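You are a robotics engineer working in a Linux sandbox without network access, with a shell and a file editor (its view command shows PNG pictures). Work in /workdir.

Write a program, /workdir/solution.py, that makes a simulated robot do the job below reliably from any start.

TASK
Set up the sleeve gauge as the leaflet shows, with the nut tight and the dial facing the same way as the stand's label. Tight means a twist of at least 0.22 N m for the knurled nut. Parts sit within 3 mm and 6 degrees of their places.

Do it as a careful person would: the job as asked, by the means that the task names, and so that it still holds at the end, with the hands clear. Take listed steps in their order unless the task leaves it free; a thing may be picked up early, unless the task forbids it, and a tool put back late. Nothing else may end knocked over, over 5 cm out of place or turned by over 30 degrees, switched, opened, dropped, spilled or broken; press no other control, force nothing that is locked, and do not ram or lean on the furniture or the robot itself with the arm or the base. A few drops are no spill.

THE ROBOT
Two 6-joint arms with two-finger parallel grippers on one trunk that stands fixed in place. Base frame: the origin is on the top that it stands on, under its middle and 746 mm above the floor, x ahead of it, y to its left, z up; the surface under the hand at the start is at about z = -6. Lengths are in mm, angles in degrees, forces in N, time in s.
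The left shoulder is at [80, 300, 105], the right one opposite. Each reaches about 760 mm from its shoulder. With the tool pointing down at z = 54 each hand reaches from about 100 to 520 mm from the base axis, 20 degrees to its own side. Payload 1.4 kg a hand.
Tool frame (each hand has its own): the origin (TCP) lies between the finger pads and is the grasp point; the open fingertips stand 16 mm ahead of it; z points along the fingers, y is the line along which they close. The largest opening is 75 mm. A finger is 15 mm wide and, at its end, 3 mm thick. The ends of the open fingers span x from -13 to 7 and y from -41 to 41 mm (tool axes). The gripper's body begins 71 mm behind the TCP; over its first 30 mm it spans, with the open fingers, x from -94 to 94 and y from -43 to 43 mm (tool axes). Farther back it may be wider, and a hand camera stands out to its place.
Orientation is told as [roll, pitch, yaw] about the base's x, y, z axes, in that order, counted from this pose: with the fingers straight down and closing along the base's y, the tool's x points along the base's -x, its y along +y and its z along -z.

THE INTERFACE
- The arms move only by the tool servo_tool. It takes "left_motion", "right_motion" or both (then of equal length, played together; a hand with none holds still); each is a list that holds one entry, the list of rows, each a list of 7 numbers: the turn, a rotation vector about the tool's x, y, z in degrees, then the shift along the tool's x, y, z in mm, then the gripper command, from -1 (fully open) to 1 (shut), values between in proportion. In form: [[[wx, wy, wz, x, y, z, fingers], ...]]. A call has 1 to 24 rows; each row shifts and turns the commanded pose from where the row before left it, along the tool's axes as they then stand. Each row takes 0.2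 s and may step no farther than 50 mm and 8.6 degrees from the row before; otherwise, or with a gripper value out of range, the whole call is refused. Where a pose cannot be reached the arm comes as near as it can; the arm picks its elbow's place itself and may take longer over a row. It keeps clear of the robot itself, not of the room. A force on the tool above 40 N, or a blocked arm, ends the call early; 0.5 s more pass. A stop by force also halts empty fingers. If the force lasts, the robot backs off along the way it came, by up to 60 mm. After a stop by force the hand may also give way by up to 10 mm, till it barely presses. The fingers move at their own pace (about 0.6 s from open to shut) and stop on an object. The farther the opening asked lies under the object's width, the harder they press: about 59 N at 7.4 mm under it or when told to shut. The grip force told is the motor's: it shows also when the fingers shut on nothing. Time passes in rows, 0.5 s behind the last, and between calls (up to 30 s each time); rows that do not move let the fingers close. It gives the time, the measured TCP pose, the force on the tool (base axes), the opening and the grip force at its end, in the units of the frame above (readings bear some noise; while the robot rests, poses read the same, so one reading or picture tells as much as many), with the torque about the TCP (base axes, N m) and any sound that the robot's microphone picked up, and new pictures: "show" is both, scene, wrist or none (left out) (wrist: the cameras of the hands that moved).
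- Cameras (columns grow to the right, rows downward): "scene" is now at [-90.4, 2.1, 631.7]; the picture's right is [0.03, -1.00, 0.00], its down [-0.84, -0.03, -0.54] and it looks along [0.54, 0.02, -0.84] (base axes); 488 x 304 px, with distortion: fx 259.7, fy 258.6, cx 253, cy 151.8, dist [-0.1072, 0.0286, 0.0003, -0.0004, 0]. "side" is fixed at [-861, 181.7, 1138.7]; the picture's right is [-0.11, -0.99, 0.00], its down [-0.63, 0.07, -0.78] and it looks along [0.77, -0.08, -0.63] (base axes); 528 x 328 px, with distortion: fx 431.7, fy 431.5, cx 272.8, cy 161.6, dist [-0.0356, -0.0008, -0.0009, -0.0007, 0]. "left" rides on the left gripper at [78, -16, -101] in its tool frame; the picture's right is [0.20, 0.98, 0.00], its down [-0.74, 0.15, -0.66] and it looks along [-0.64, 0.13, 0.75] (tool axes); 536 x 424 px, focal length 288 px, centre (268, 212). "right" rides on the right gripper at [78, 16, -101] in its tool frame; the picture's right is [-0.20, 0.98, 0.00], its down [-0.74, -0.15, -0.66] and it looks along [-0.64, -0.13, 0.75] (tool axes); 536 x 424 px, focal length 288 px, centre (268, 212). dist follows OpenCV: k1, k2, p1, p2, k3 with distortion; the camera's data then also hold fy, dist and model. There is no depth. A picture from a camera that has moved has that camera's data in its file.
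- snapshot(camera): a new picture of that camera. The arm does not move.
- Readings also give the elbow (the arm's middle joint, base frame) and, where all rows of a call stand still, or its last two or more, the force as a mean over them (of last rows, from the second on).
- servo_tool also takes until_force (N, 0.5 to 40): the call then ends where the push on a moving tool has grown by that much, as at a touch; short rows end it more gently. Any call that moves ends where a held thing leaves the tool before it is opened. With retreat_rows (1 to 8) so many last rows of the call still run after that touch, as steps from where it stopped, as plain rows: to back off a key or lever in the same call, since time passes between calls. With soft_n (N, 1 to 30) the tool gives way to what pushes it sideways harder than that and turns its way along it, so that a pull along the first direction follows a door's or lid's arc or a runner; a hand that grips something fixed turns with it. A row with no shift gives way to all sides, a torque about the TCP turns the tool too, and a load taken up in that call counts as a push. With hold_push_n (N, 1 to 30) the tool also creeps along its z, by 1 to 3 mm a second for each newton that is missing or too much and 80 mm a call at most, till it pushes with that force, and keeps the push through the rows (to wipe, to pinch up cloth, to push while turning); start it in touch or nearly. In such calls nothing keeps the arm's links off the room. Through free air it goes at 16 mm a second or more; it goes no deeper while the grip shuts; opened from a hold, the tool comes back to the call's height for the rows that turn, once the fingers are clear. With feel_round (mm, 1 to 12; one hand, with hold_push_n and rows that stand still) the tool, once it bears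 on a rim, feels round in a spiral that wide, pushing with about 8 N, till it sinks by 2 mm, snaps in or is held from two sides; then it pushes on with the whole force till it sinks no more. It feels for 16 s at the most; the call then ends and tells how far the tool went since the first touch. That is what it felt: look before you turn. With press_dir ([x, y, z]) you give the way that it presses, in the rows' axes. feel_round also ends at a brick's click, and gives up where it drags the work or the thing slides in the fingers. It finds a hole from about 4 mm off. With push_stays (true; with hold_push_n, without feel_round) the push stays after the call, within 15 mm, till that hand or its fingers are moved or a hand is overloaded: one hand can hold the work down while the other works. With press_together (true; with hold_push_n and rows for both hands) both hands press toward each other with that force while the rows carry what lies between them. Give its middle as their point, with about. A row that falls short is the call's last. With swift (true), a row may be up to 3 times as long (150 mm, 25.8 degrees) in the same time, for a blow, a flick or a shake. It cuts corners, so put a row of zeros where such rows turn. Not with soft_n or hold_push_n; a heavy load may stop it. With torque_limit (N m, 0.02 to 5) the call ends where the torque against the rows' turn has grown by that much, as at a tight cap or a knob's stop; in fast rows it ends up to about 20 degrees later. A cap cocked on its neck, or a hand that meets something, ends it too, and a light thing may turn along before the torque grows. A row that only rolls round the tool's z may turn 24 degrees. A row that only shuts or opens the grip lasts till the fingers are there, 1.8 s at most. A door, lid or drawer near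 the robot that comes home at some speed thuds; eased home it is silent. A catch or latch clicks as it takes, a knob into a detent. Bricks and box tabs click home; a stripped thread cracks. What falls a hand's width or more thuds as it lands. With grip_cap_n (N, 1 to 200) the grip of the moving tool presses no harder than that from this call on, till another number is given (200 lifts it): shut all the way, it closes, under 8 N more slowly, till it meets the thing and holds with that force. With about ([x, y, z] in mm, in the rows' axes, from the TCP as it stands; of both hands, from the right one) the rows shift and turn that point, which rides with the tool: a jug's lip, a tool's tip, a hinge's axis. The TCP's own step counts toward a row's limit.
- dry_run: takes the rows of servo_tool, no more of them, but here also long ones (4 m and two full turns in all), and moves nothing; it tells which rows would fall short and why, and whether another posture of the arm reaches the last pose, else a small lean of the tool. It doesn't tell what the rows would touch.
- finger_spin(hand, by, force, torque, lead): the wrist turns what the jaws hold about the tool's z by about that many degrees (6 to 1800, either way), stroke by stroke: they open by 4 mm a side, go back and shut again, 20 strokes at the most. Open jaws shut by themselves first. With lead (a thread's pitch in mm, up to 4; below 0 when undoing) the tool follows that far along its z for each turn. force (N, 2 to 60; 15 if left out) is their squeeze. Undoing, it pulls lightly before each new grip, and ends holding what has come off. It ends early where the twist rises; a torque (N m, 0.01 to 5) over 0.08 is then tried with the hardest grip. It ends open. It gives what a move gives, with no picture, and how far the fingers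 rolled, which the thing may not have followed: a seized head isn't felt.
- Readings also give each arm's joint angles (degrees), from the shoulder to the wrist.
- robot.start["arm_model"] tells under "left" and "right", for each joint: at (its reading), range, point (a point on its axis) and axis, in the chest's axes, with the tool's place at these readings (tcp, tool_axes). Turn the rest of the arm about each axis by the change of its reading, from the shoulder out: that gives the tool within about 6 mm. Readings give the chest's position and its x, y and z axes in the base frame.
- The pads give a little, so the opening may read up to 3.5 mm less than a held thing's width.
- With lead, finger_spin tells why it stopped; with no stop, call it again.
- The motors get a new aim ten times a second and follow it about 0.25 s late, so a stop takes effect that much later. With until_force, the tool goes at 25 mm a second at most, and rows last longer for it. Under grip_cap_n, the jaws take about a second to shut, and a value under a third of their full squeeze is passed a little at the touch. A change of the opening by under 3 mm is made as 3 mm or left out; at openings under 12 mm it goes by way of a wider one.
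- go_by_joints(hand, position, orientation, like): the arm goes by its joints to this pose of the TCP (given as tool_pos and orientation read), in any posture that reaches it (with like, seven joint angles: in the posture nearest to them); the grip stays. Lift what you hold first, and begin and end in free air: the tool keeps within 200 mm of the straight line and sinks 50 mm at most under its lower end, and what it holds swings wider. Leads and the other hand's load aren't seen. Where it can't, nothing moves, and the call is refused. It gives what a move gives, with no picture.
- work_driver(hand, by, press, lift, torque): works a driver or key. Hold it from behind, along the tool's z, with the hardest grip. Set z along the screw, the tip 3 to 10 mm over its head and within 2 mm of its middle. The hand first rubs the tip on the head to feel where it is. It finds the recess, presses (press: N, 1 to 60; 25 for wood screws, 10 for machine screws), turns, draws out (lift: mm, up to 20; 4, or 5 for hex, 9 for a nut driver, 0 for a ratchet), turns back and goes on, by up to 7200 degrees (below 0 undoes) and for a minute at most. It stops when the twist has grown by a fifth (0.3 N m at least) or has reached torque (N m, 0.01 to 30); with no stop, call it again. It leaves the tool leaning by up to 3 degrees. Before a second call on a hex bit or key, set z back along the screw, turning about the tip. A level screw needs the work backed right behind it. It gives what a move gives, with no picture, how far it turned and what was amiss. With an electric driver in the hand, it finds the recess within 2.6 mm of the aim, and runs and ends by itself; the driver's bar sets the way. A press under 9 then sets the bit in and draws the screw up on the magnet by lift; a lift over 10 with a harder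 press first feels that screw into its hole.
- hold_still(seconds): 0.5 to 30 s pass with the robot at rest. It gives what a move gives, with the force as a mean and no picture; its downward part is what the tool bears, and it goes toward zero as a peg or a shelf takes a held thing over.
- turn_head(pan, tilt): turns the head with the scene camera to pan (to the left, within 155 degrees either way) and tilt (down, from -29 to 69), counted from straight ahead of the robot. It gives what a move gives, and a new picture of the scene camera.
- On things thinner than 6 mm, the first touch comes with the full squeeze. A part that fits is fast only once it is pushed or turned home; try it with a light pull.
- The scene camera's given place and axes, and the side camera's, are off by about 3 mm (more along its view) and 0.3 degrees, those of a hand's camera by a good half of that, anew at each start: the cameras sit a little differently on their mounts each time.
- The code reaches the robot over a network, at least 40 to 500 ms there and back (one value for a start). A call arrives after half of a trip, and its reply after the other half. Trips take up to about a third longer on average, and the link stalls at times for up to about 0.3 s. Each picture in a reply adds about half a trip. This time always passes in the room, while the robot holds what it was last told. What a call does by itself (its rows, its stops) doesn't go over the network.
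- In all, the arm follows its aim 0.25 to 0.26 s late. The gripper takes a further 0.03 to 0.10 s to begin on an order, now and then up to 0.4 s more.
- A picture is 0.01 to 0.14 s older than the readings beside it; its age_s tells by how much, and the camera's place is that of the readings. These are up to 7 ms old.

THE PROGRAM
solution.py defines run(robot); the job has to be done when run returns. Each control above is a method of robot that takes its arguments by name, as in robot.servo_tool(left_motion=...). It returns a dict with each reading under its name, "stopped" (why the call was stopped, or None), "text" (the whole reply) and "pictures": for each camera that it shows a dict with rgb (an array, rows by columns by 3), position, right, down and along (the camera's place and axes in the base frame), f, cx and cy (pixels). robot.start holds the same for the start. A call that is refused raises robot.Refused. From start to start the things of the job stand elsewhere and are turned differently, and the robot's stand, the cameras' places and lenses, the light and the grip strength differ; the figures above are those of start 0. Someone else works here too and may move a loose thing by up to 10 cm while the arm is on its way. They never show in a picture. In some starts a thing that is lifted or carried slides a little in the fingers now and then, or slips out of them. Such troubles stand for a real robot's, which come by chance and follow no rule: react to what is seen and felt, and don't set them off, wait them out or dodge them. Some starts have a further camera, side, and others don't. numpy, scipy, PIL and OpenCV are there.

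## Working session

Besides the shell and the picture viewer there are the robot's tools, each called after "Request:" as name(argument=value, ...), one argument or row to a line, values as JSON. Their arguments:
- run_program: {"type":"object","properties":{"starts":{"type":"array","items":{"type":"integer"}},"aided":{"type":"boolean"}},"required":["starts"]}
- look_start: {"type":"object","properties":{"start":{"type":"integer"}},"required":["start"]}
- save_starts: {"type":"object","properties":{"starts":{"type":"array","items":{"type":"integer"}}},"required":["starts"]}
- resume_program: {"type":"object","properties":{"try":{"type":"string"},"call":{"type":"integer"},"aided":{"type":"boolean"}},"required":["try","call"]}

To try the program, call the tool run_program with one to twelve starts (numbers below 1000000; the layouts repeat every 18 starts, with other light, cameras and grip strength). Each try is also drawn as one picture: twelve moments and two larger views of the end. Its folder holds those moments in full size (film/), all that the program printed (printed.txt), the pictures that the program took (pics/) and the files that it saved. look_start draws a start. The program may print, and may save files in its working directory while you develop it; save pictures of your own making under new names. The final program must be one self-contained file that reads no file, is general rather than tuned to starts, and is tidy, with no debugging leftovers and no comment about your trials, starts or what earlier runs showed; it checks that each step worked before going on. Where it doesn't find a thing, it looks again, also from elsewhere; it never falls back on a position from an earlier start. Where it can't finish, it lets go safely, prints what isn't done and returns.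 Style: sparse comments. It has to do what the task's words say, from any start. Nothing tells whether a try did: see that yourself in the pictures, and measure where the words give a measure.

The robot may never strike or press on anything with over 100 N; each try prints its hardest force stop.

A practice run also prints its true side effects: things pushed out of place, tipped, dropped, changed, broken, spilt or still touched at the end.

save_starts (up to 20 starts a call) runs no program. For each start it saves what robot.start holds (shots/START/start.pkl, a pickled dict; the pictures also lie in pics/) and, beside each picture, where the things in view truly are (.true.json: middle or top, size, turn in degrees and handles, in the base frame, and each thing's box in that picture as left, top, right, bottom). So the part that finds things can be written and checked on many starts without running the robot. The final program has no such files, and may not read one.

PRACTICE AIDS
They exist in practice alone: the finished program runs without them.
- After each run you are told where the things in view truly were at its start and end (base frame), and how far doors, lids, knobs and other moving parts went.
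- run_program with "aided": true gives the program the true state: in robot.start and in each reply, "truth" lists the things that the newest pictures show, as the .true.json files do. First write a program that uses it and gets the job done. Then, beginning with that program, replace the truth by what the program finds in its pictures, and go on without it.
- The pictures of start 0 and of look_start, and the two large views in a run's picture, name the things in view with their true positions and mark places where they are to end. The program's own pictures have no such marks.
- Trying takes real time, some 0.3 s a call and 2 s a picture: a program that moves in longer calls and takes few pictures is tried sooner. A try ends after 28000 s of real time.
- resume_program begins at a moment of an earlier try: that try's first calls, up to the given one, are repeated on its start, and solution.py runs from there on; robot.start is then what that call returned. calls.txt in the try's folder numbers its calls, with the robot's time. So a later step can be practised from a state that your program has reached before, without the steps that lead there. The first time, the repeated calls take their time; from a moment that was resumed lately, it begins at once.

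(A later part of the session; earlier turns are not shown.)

```bash
cd /workdir && wc -l src/*.py && ls dev
```

```text
  128 src/a_geom.py
  108 src/b_shape.py
  180 src/c_parts.py
  187 src/d_vision.py
  118 src/e_rig.py
  134 src/f_arm.py
  117 src/g_room.py
  326 src/h_scene.py
  192 src/i_job.py
  150 src/j_job.py
 1640 total
b
bundle.py
c1.py
c2.py
c3.pkl
c3.py
crops.py
d1.py
d2.py
ed.py
f1.py
j.py
kin0.py
kin1.py
lag.py
lib.py
mont.py
n
p1.py
p2.py
p3.py
p4.py
p5.py
pp.pkl
pp2.pkl
pp3.pkl
pv.py
rp.py
s1.py
sol_v1.py
st.pkl
st2.pkl
stP.pkl
stand0.py
t1.py
t10.py
t2.py
t3.py
t4.py
t5.py
t6.py
t7.py
t8.py
t9.py
tile.py
tune.py
vl.py
x_arm.py
x_collect.py
x_collect2.py
x_fric.py
x_grip.py
x_log.py
x_probe.py
x_pulse.py
x_replay.py
x_survey.py
x_t1.py
```

```bash
cd /workdir && cat src/a_geom.py src/c_parts.py
```

```text
"""Sets up the sleeve gauge: vee block, sleeve, spacer, arm, washer, nut, dial.

Parts are found and measured by fitting edge models to the hand cameras' pictures, and the same
sightings calibrate the arms. World frame: the base's, with z = 0 on the table. Units: mm, degrees.
"""
import functools
import itertools

import cv2
import numpy as np
from scipy import ndimage
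from scipy.spatial import ConvexHull
from scipy.spatial.transform import Rotation

X, Y, Z = np.eye(3)
DOWN = np.diag([-1.0, 1.0, -1.0])
norm = np.linalg.norm


class Setback(Exception):
    """A step went wrong and may be tried again."""


# ---------------------------------------------------------------- geometry

def unit(v):
    v = np.asarray(v, float)
    return v / (norm(v, axis=-1, keepdims=True) + 1e-12)


def turn(degrees):
    return cv2.Rodrigues(np.radians(np.asarray(degrees, float)))[0]


def turn_of(R):
    return np.degrees(cv2.Rodrigues(np.ascontiguousarray(R[:3, :3]))[0].ravel())


def pose(R=np.eye(3), p=(0, 0, 0)):
    T = np.zeros(np.broadcast_shapes(np.shape(R)[:-2], np.shape(p)[:-1]) + (4, 4))
    T[..., :3, :3], T[..., :3, 3], T[..., 3, 3] = R, p, 1
    return T


def shift(x, y, z):
    return pose(p=(x, y, z))


def up(height):
    return pose(p=np.multiply.outer(height, Z))


def spin(axis, degrees):
    a, K = np.radians(degrees)[..., None, None], np.cross(np.eye(3), axis)
    return pose(np.eye(3) + np.sin(a) * K + (1 - np.cos(a)) * (K @ K))


def flat(p, yaw):
    return pose(p=p) @ spin(Z, yaw)


def inv(T):
    return np.linalg.inv(T)


def apply(T, points):
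    return np.asarray(points, float) @ T[..., :3, :3].swapaxes(-1, -2) + (
        T[:3, 3] if T.ndim == 2 else T[..., None, :3, 3])


def heading(v):
    return np.degrees(np.arctan2(v[..., 1], v[..., 0]))


def angle(a, b):
    return np.degrees(np.arccos(np.clip((unit(a) * unit(b)).sum(-1), -1, 1)))


def nudge(T, d):
    """T turned about its own origin by d[:3] and shifted by d[3:], both in outer axes."""
    return pose(turn(d[:3]) @ T[:3, :3], T[:3, 3] + d[3:])


def gap(A, B):
    """The nudge that takes A to B."""
    return np.r_[turn_of(B[:3, :3] @ A[:3, :3].T), B[:3, 3] - A[:3, 3]]


def every(degrees):
    return np.arange(0, 360, degrees)


# -------------------------------------------------------------- kinematics

LINKS = np.array([[0, 0, 0], [20, 0, 0], [0, 0, 264], [245, 0, 60], [0, 0, -74], [0, 0, 0]], float)
AXES = np.array([Z, Y, Y, Y, X, Z])
FLANGE = pose(DOWN, (-44, 0, -166.3))
ZERO = np.array([0, 0, 90, 90, 90, 0.0])
REAL_JOINTS = [0, 1, 3, 4, 5, 6]


def chain(base, q):
    """Frames of the six joints and of the tool."""
    frames = [base]
    for link, axis, value in zip(LINKS, AXES, np.moveaxis(np.asarray(q, float), -1, 0)):
        T = spin(axis, value)
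        T[..., :3, 3] = link
        frames.append(frames[-1] @ T)
    return frames[1:] + [frames[-1] @ FLANGE]


def joints_for(base, T):
    """Joint angles, elbow up, for tool poses; NaN where they are too far."""
    W = inv(base) @ T @ inv(FLANGE)
    w = W[..., :3, 3]
    q1 = heading(w)
    R = spin(Z, -q1) @ W
    pitch = np.arctan2(R[..., 0, 2], R[..., 2, 2])
    q5 = -np.arcsin(np.clip(R[..., 1, 2], -1, 1))
    q6 = np.arctan2(R[..., 1, 0], R[..., 1, 1])
    upper, fore, wrist = norm(LINKS[2:5], axis=1)
    x = np.hypot(w[..., 0], w[..., 1]) - LINKS[1, 0] + wrist * np.sin(pitch)
    z = w[..., 2] + wrist * np.cos(pitch)
    c = (x * x + z * z - upper ** 2 - fore ** 2) / (2 * upper * fore)
    bend = np.arccos(np.where(abs(c) < 1, c, np.nan))
    q2 = np.arctan2(x, z) - np.arctan2(fore * np.sin(bend), upper + fore * c)
    q3 = bend - np.arctan2(LINKS[3, 0], LINKS[3, 2])
    return np.stack([q1, *np.degrees([q2, q3, pitch - q2 - q3, q5, q6])], -1)


def stand_shape():
    """Origin on the plate's top, x toward the pin, the label toward -y."""
    shape = box(0, 0, 209.6, 119.5, -20.3, -1.6)
    shape.edges[:, 12] = 0.15
    for x, y in itertools.product((-93, 93), (-48, 48)):
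        shape += prism(circle(5.4, 6), 0, 4).moved(flat((x, y, 0), 30))
    for yaw, (at, half) in zip(every(90), [(22.6, 8), (28.6, 15)] * 2):
        stop = prism([(at, 0), (at + 7.8, 0), (at + 7.8, 6), (at + 1.8, 6), (at, 2.5)], -half, half)
        shape += stop.moved(flat((-50, 0, 0), yaw) @ spin(X, 90))
    shape += lathe((0, 0), (9.9, 0), (9.9, 64.2), (8.2, 66.7), (5.6, 66.7), (5.6, 80.5), (5, 82.2),
                   (0, 82.2)).moved(shift(25, 0, 0))
    return shape + lathe((0, 0), (4.85, 0), (4.85, 67.7), (2.8, 71), (0, 71)).moved(shift(75, 0, 0))


def vee_shape():
    outline = [(-22, -15), (0, -15), (22, -15), (22, 15), (13.9, 15), (0, 1), (-13.9, 15), (-22, 15)]
    return prism(outline, -27.9, 27.9, [[0, 1, 5, 6, 7], [1, 2, 3, 4, 5]]).moved(spin(X, 90))


def sleeve_shape():
    shape = lathe((7.4, -39.9), (10.9, -39.9), (11.57, -39.1), (11.57, 39.1), (10.9, 39.9), (7.4, 39.9),
                  tones=(0, 0, -1, 0, 0, 0))
    shape.edges[abs(shape.edges[:, 2]) < 39.5, 12] = 0
    return shape


def arm_shape():
    ring = circle(17.85, 40)
    shape = prism(np.r_[np.roll(ring, 10, 0)[:21] + X * 50, ring[10:31] - X * 75], -5.8, 5.8)
    return shape + (hole(0, 10.5, -5.8, 5.8) + hole(50, 5.3, -5.8, 5.8) + hole(-75, 4.6, -5.8, 5.8)).stressed()


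def dial_shape():
    """The face looks along z and the stem points along -y."""
    case = lathe((0, -9), (25, -9), (26.7, -6.9), (26.7, 8.3), (24.6, 9), (1.5, 9), (0, 9),
                 tones=(-1, -1, -1, -1, 1, -1, 0))
    stem = lathe((0, 26), (7.9, 26), (7.9, 33), (3.6, 33), (3.6, 48), (1.4, 49.3), (1.4, 54.5), (0, 54.5))
    cap = lathe((0, 27), (2.3, 27), (2.3, 35.3), (0, 35.3))
    return case + (stem.moved(spin(X, 90)) + cap.moved(spin(X, -90))).stressed()


def leaflet_shape():
    """A board that leans back along y; its solids are steps under it."""
    corners = np.array([[-210, -96, 2], [210, -96, 2], [210, 66, 264], [-210, 66, 264]], float)
    face = unit(np.cross(X, corners[2] - corners[1]))
    edges = sum((edge(p, q, -face, face) for p, q in zip(corners, np.roll(corners, -1, 0))), [])
    steps = np.linspace(corners[1], corners[2], 13)
    return Shape(edges, [box(0, (a[1] + 97) / 2, 420, 97 - a[1], a[2], b[2]).solids[0]
                         for a, b in zip(steps, steps[1:])])


STAND, LEAFLET = stand_shape(), leaflet_shape()
HOLDER = (box(-35, 0, 70, 70, 0, 29.8) + box(35, 0, 70, 69.3, 0, 10.5) + hole(-35, 4.4, 0, 29.8)
          + lathe((0, 10.5), (10, 10.5), (10, 22), (4.5, 22), (4.5, 26), (0, 26)).moved(shift(40, 0, 0)))
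REST = box(0, 0, 50, 60, 0, 9) + box(0, 0, 24, 60, 9, 21.5)
PLATE = 22
FINGERTIP = np.array([[7, 0, 16], [-4, 0, 16], [-14, 0, 9], [-31, 0, -12]], float)
PAD = np.array([-0.5, 0, 9])


def grips(across, down, width, depth, middle=(0, 0, 0), cost=0.0, leans=range(-48, 49, 6)):
    """Grasps that close along one direction and reach to a depth past the middle along another."""
    found = []
    for side, lean in itertools.product((1, -1), leans):
        R = turn(across * lean) @ np.c_[np.cross(across * side, down), across * side, down]
        lowest = ((FINGERTIP[:3] - PAD) @ R.T @ down).max()
        found.append((pose(R, middle + down * (depth - lowest) - R @ PAD), width, cost))
    return found


def upended(*turns):
    return np.array([pose(turn(t)) for t in ((0, 0, 0), *turns)])


class Thing:
    """Something on the table; T is its pose once it is known."""

    def __init__(self, name, shape, colour, alike=upended(), rests=upended()):
        self.name, self.shape, self.colour, self.alike = name, shape, colour, alike
        self.rests = [up(-apply(R, shape.corners)[:, 2].min()) @ R for R in rests]
        self.radius = norm(shape.corners, axis=1).max()
        self.inside = 0.8 * shape.edges[::len(shape.edges) // 60, :3] + 0.2 * shape.edges[:, :3].mean(0)
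        self.mark, self.level = Landmark(None), True

    def headings(self, rest):
        """The headings that tell apart for this way of lying."""
        same = ((rest @ self.alike @ inv(rest))[:, 2, 2] > 0.999).sum()
        return np.arange(0, 360 / same, 5 if self.radius > 60 else 10)

    @property
    def T(self):
        return self.mark.T

    @T.setter
    def T(self, T):
        self.mark = Landmark(T)


class Part(Thing):
    """A part of the gauge: it goes in by `entry` to its seat, and is let go `drop` above it."""

    def __init__(self, name, shape, colour, alike, rests, grasps, seat, entry, drop=0.0):
        super().__init__(name, shape, colour, alike, rests)
        self.grasps, self.widths, self.costs = map(np.array, zip(*grasps))
        self.seat, self.entry, self.drop = seat, entry, drop
        self.round = len(alike) > 4


def catalogue():
    """The parts in the leaflet's order."""
    round_ = spin(Z, every(10))
    reversible = np.r_[round_, round_ @ spin(X, 180)]
    sideways = [X * 90, X * -90, Y * 90, Y * -90]
    vee = Part('vee block', vee_shape(), 'steel', upended(Z * 180), upended(X * 90, Y * 90, X * 180),
               grips(X, -Z, 44, 4) + grips(X, -Z, 44, 7, cost=2, leans=every(15))
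               + grips(Y, -Z, 56, 13, cost=3, leans=every(15)) + grips(Y, -Z, 56, 7, X * 14, 4, every(15)),
               shift(-50, 0, 15), 6)
    sleeve = Part('sleeve', sleeve_shape(), 'black', reversible, upended(X * 90)[::-1],
                  grips(X, Y, 24, 3.2, leans=range(-66, 67, 6)), shift(-50, 0, 33) @ spin(X, 90), 6, 3)
    spacer = Part('spacer', tube(10.5, 16.3, -27.1, 26.9), 'brass', reversible, upended(sideways[0]),
                  grips(X, -Z, 34, -3) + grips(X, -Z, 34, -3, cost=1, leans=(-60, -54, 54, 60)),
                  shift(25, 0, 27.5), 82)
    arm = Part('gauge arm', arm_shape(), 'red', upended(X * 180), upended(),
               sum((grips(Y, -Z, 36, 3, X * x, cost) for x, cost in ((5, 0), (-15, 0.5), (25, 1.5), (-40, 3))), []),
               shift(25, 0, 61), 27)
    washer = Part('washer', tube(6.6, 15.5, -2.6, 2.2), 'steel', reversible, upended(),
                  grips(X, -Z, 32, 4) + grips(X, -Z, 32, 1.8, cost=1), shift(25, 0, 70), 15, 2)
    nut = Part('nut', lathe((6.25, -9), (11, -9), (11, -4.8), (17.65, -4.8), (17.65, 8.5), (6.25, 8.5)), 'black', round_,
               upended(X * 180, X * 90), grips(X, -Z, 36, 4) + grips(X, Y, 36, 6, cost=2) + grips(X, Z, 36, 6, cost=2), shift(25, 0, 82), 9)
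    rim = sum((grips(turn(Z * a) @ X, down, 54, 6, cost=abs(a) / 12, leans=range(-42, 43, 6))
               for a in (0, -35, 35) for down in (Z, -Z)), [])
    dial = Part('dial', dial_shape(), 'dial', upended(), upended(Y * 180),
                rim + grips(Z, -Y, 18, 0, leans=range(-45, 46, 9)), shift(-50, 0, 100) @ spin(X, 90), 22)
    sleeve.rests.insert(0, up(29) @ spin(X, 90))
    washer.rests.insert(0, up(25))
    return [vee, sleeve, spacer, arm, washer, nut, dial]


# ------------------------------------------------------------ robot models

def mirrored(points, opening):
    points = np.array(points, float)
    points[:, 1] += opening / 2
    other = points.copy()
    other[:, 1] *= -1
    return [points, other]


def finger_outline():
    """What a hand camera sees of its open fingers."""
    a, b = mirrored([(-48.7, 2.2, -33.2), (-31.3, 1.2, -12.2), (-13, 0.3, 8.8), (-4.1, 0, 15.8), (6.1, 0, 15.8),
                     (6.1, 2.8, 15.8), (6.4, 5.05, 2.2), (6.4, 7.45, -11.2), (6.4, 15.4, -30.2)], 75)
    return Shape(sum((edge(p, q, -Z, Z, 0, -1) for line in (a, b[::-1]) for p, q in zip(line, line[1:])), []), [])


def hand_solids(opening):
    tip = [(7, 0, 16), (7, 2.8, 16), (-4, 0, 16), (-4, 2.8, 16), (-13, 0, 9), (-13, 4, 9)]
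    knee = [(7, 1, -11), (7, 7.5, -11), (-31, 1, -11), (-31, 7.5, -11)]
    root = [(x, y, z) for x, z in ((7, -52), (-62, -52), (7, -70), (-90, -70)) for y in (3, 24)]
    return mirrored(tip + knee, opening) + mirrored(knee + root, opening) + box(-44, 0, 102, 90, -101, -61).solids


def hand_balls(opening, out):
    """Balls (x, y, z, radius) that fill the hand, the six at the fingertips first."""
    tips = [(5.5, 1.5, 14.5, 1.5), (-3, 1.5, 14.5, 1.5), (-12, 1.5, 8, 1.5)]
    finger = [(x, y, z, r) for xs, y, z, r in (((4, -7, -17), 2.5, 1, 3.5), ((3, -11, -25), 4, -11, 6),
                                               ((0, -18, -36), 8, -28, 10), ((-3, -25, -47), 12, -46, 14),
                                               ((-4, -28, -52, -80), 13, -68, 17)) for x in xs]
    body = [(x, y, -82, 26) for x in (-12, -44, -76) for y in (-26, 0, 26)]
    body += [(-44, 0, -120, 42), (-44, 0, -166, 50)]
    camera = [(78, -16 * out, -106, 29), (50, -10 * out, -118, 20), (20, 0, -120, 20)]
    return np.vstack(mirrored(tips, opening) + mirrored(finger, opening) + [body, camera])


FINGERS = finger_outline()
LINK_BALLS = {1: [(0, 0, z, 48) for z in range(44, 265, 44)],
              2: [(x, 0, 60, 48) for x in range(45, 246, 40)], 3: [(0, 0, -40, 50)]}
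MAST = [tube(0, radius, 0, top).solids[0] + X * x for radius, top, x in ((58, 75, -40), (30, 230, -52), (30, 400, -85))]
```

```bash
cd /workdir && cat src/e_rig.py src/f_arm.py
```

```text
# ------------------------------------------------------------- calibration

class Linkage:
    """One arm's kinematics with the errors that its readings do not show."""

    OFFSET, SAG, PLAY, LEAN, HEIGHT, MOUNT = slice(0, 6), slice(6, 12), 12, slice(13, 15), 15, slice(16, 22)
    SPREAD = np.r_[1.5, 1, 1.5, 2, 2, 2, 0.01, 0.05, 0.1, 0.3, 0.3, 0.1, 0.1, 0.3, 0.3, 7, 0.25, 0.25, 0.25, 2, 2, 2]

    def __init__(self, hand, start):
        model = start['arm_model'][hand]
        self.hand, self.out = hand, 1 if hand == 'left' else -1
        self.base = pose(p=np.r_[model['point'][0][:2], 0] + start['chest position'])
        self.sign = np.array([-self.out, 1, 1, 1, self.out, self.out])
        self.limits = np.sort((np.array(model['range'])[REAL_JOINTS].T - ZERO) * self.sign, 0)
        self.mount = inv(self.reported(start)) @ camera_pose(start['pictures'][hand])
        self.expected, self.spread = np.zeros(len(self.SPREAD)), self.SPREAD.copy()
        self.expected[[self.PLAY, self.HEIGHT]] = -0.1, 4
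        self.error = self.expected.copy()

    def reported(self, reply):
        roll, pitch, yaw = reply[f'{self.hand}_orientation']
        return pose(turn(Z * yaw) @ turn(Y * pitch) @ turn(X * roll) @ DOWN, reply[f'{self.hand}_tool_pos'])

    @property
    def footing(self):
        return nudge(self.base, np.r_[self.error[self.LEAN], 0, 0, 0, self.error[self.HEIGHT]])

    @property
    def camera(self):
        return nudge(self.mount, self.error[self.MOUNT])

    def check_mount(self, picture):
        """Finds how the camera sits from the outline of the open fingers."""
        view = View(picture)
        view.T = self.mount
        fit = Fit([view], FINGERS, np.eye(4), [0.1, 0.1, 0.1, 2, 2, 2], reach=14)
        if fit.score > 0.5:
            self.error[self.MOUNT] = self.expected[self.MOUNT] = gap(self.mount, inv(fit.T) @ self.mount)
            self.spread[self.MOUNT] = 0.15, 0.15, 0.15, 0.4, 0.3, 0.5

    def levers(self, q):
        """The hand's lever about each joint, in decimetres."""
        *joints, tool = chain(self.base, q)
        hand = (tool @ [-44, 0, -90, 1])[..., :3]
        return np.stack([np.cross(hand - F[..., :3, 3], F[..., :3, :3] @ axis)[..., 2]
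                         for F, axis in zip(joints, AXES)], -1) / 100

    def slack(self, q, side):
        return self.error[self.OFFSET] + self.error[self.SAG] * self.levers(q) + np.eye(6)[0] * side * self.error[self.PLAY]

    def frames(self, q, side=0):
        return chain(self.footing, q + self.slack(q, side))

    def joints(self, tool, side=0):
        q = joints_for(self.footing, tool)
        return q - self.slack(q - self.error[self.OFFSET], side)

    def room(self, q):
        """Degrees left to the nearest joint limit."""
        return np.nan_to_num(np.minimum(q - self.limits[0], self.limits[1] - q).min(-1), nan=-99)

    def influence(self, frames, levers, side, point):
        """How each error nudges a pose at this point that rides with the camera."""
        def about(axes, origins):
            return np.c_[axes, np.radians(np.cross(axes, point - origins))].T
        tool = frames[-1]
        joints = about([F[:3, :3] @ axis for F, axis in zip(frames, AXES)], np.array(frames)[:6, :3, 3])
        return np.c_[joints, joints * levers, joints[:, 0] * side, about([X, Y], self.base[:3, 3]), np.eye(6)[5],
                     about(tool[:3, :3].T, (tool @ self.mount)[:3, 3]), np.r_[np.zeros((3, 3)), tool[:3, :3]]]


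class Landmark:
    """Something that rests at a known height and tilt; its place and heading are estimated."""

    def __init__(self, T):
        self.T = T


class Calibration:
    """Estimates the arms' errors and the landmarks' places from all sightings so far."""

    FREE = np.eye(6)[:, 2:5]
    NOISE = np.diag([0.2, 0.2, 0.12, 0.35, 0.35, 0.35]) ** 2

    def __init__(self, arms):
        self.arms, self.sightings = arms, []

    def add(self, view, landmark, fit):
        self.sightings.append((view.arm, view.q, view.side, view.arm.levers(view.q), landmark,
                               inv(view.T) @ fit.T, inv(fit.doubt(view) + self.NOISE)))

    def solve(self, rounds=2):
        marks = list(dict.fromkeys(s[4] for s in self.sightings))
        n = len(Linkage.SPREAD)
        slots = {arm: n * i + np.arange(n) for i, arm in enumerate(self.arms)}
        slots.update({mark: 2 * n + 3 * i + np.arange(3) for i, mark in enumerate(marks)})
        for _ in range(rounds):
            H = np.diag(np.concatenate([arm.spread ** -2.0 for arm in self.arms] + [[0.01, 1e-4, 1e-4]] * len(marks)))
            pull = np.zeros(len(H))
            pull[:2 * n] = np.concatenate([(arm.expected - arm.error) / arm.spread ** 2 for arm in self.arms])
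            heights = [Linkage.HEIGHT, n + Linkage.HEIGHT]
            H[np.ix_(heights, heights)] += [[1e4, -1e4], [-1e4, 1e4]]
            for arm, q, side, levers, mark, local, weight in self.sightings:
                frames = arm.frames(q, side)
                seen = frames[-1] @ arm.camera @ local
                miss = gap(seen, mark.T)
                J = np.c_[arm.influence(frames, levers, side, seen[:3, 3]), -self.FREE]
                JW = J.T @ weight / np.sqrt(1 + miss @ weight @ miss / 12)
                slot = np.r_[slots[arm], slots[mark]]
                H[np.ix_(slot, slot)] += JW @ J
                pull[slot] += JW @ miss
            step = np.linalg.solve(H, pull)
            for arm in self.arms:
                arm.error += step[slots[arm]]
            for mark in marks:
                mark.T = nudge(mark.T, self.FREE @ step[slots[mark]])


# ------------------------------------------------------------------ motion

class Arm(Linkage):
    """Drives one arm; `aim` is the commanded posture, `q` the one that is read."""

    DRAG = np.array([0.3, 0.8, 0.5, 0.55, 0.48, 0.38])

    def __init__(self, robot, hand):
        super().__init__(hand, robot.start)
        self.robot, self.reply = robot, robot.start
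        self.q = self.aim = joints_for(self.base, self.reported(robot.start))
        self.side, self.opening, self.adrift = 0.0, 75.0, False
        self.load, self.hold = None, None

    @property
    def tool(self):
        return self.frames(self.q, self.side)[-1]

    @property
    def width(self):
        return self.reply[f'{self.hand}_gripper_width']

    @property
    def twist(self):
        return self.reply[f'{self.hand}_moment'][2]

    def balls(self, q, opening, links=(2, 3)):
        frames = self.frames(q)
        groups = [(frames[-1], hand_balls(opening, self.out))] + [(frames[k], np.array(LINK_BALLS[k])) for k in links]
        return np.concatenate([apply(F, b[:, :3]) for F, b in groups], -2), np.concatenate([b[:, 3] for _, b in groups])

    def read(self, reply, aims=()):
        """Takes in a reply, and follows which side of its gear play the first joint is on."""
        motor, self.reply, self.q = self.q[0], reply, joints_for(self.base, self.reported(reply))
        for aim, drag in [(a[0], self.DRAG[0] + 0.15) for a in aims] + [(self.q[0], 0)]:
            moved = np.clip(motor, aim - drag, aim + drag) - motor
            motor += moved
            self.side = np.clip(self.side + moved / max(0.03, -self.error[self.PLAY]), -1, 1)

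    def send(self, aims, **options):
        poses = chain(self.base, np.vstack([self.aim, *aims]))[-1]
        rows = [[*map(float, turn_of(D)), *map(float, D[:3, 3]), float(1 - self.opening / 37.5)]
                for D in inv(poses[:-1]) @ poses[1:]]
        self.read(self.robot.servo_tool(**{f'{self.hand}_motion': [rows]}, **options), aims)
        self.aim = np.array(aims[-1])
        if self.reply['stopped']:
            self.aim, self.adrift = self.q, 'now the measured one' not in self.reply['stopped']
            raise Setback(f"the {self.hand} arm {self.reply['stopped']}")

    def follow(self, postures, pace=1.0):
        """Runs through the postures, easing in and out."""
        corners = np.vstack([self.aim, *postures])
        path = np.vstack([np.linspace(a, b, int(abs(a - b).max()) + 2) for a, b in zip(corners, corners[1:])])
        poses = chain(self.base, path)[-1]
        steps = np.diff(poses, axis=0)
        turns = np.degrees(norm(steps[:, :3, :3], axis=(1, 2))) / np.sqrt(2)
        rows = np.r_[0, np.cumsum(np.max([norm(steps[:, :3, 3], axis=1) / 30, turns / 5.4,
                                          abs(np.diff(path, axis=0)).max(1) / 6], 0))] / pace
        calls = int(rows[-1] / 23) + 1
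        t = np.linspace(0, 1, int(rows[-1] / calls) + 2)[1:]
        for call in range(calls):
            at = (call + t * t * (3 - 2 * t)) * rows[-1] / calls
            self.send(np.array([np.interp(at, rows, joint) for joint in path.T]).T)

    def posture(self, tool):
        q = self.joints(tool, self.side)
        if self.room(q).min() < 0:
            raise Setback(f'the {self.hand} arm cannot reach there')
        return q

    def glide(self, tool, pace=0.4):
        """A straight move, with the aim leading each joint by its friction."""
        start = self.tool
        way = gap(start, tool)
        self.trail([nudge(start, way * t) for t in np.linspace(0, 1, int(norm(way) / 4) + 2)[1:]], pace)

    def trail(self, tools, pace):
        path = self.posture(np.array(tools))
        lead, aims = np.clip(self.aim - self.q, -self.DRAG, self.DRAG), []
        for before, q in zip([self.q, *path], path):
            lead = np.clip(lead + 5 * (q - before), -self.DRAG, self.DRAG)
            aims.append(np.clip(q + lead, *self.limits))
        self.follow(aims, pace)

    def correct(self, tool, point=PAD, firmness=0.7):
        """One step toward a pose. It moves as few joints as will do, since each one stops a little off."""
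        frames = self.frames(self.q, self.side)
        at = apply(frames[-1], point)
        weight = np.array([0.8, 0.8, 0.8, 1, 1, 0.6])
        J = self.influence(frames, 0, 0, at)[:, :6] * weight[:, None]
        miss = np.r_[gap(frames[-1], tool)[:3], apply(tool, point) - at] * weight
        used = np.array(list(itertools.product((0, 1), repeat=6)))[1:]
        steps = np.linalg.pinv(J * used[:, None]) @ miss * used
        scatter = (norm(J, axis=0) * [0.09, 0.1, 0.14, 0.1, 0.08, 0.08]) ** 2
        step = steps[np.argmin(((steps @ J.T - miss) ** 2).sum(1) + used @ scatter + 0.02 * (steps ** 2).sum(1))]
        way = np.sign(step)
        step[0] -= self.error[self.PLAY] * (way[0] - self.side) * abs(way[0])
        lead = self.aim - self.q
        lead = np.where(way, way * np.clip(way * lead, 0.9 * self.DRAG, self.DRAG + firmness),
                        np.clip(lead, -0.8 * self.DRAG, 0.8 * self.DRAG))
        self.follow([np.clip(self.q + step + lead, *self.limits)], 0.15)

    def settle(self, tool, point=PAD, tolerance=1.0, tries=6):
        for _ in range(tries):
            miss = apply(tool, point) - apply(self.tool, point)
            if norm(miss) < tolerance and norm(gap(self.tool, tool)[:3]) < 1.2 * tolerance:
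                return True
            self.correct(tool, point)
        return False

    def grip(self, opening):
        self.opening = min(opening, 75.0)
        self.send([self.aim] * 3)

    def relax(self):
        self.follow([self.q + np.clip(self.aim - self.q, -self.DRAG / 2, self.DRAG / 2)], 0.4)

    def regain(self):
        """After a stop, sets the robot's own aim to a known pose again."""
        if self.adrift:
            position, orientation, like = (list(map(float, self.reply[f'{self.hand}_{key}']))
                                           for key in ('tool_pos', 'orientation', 'joint angles'))
            try:
                reply = self.robot.go_by_joints(hand=self.hand, position=position, orientation=orientation, like=like)
            except self.robot.Refused:
                return
            self.aim, self.adrift = self.q, False
            self.read(reply)

    def picture(self):
        self.send([self.aim], show='wrist')
        return self.reply['pictures'][self.hand]
```

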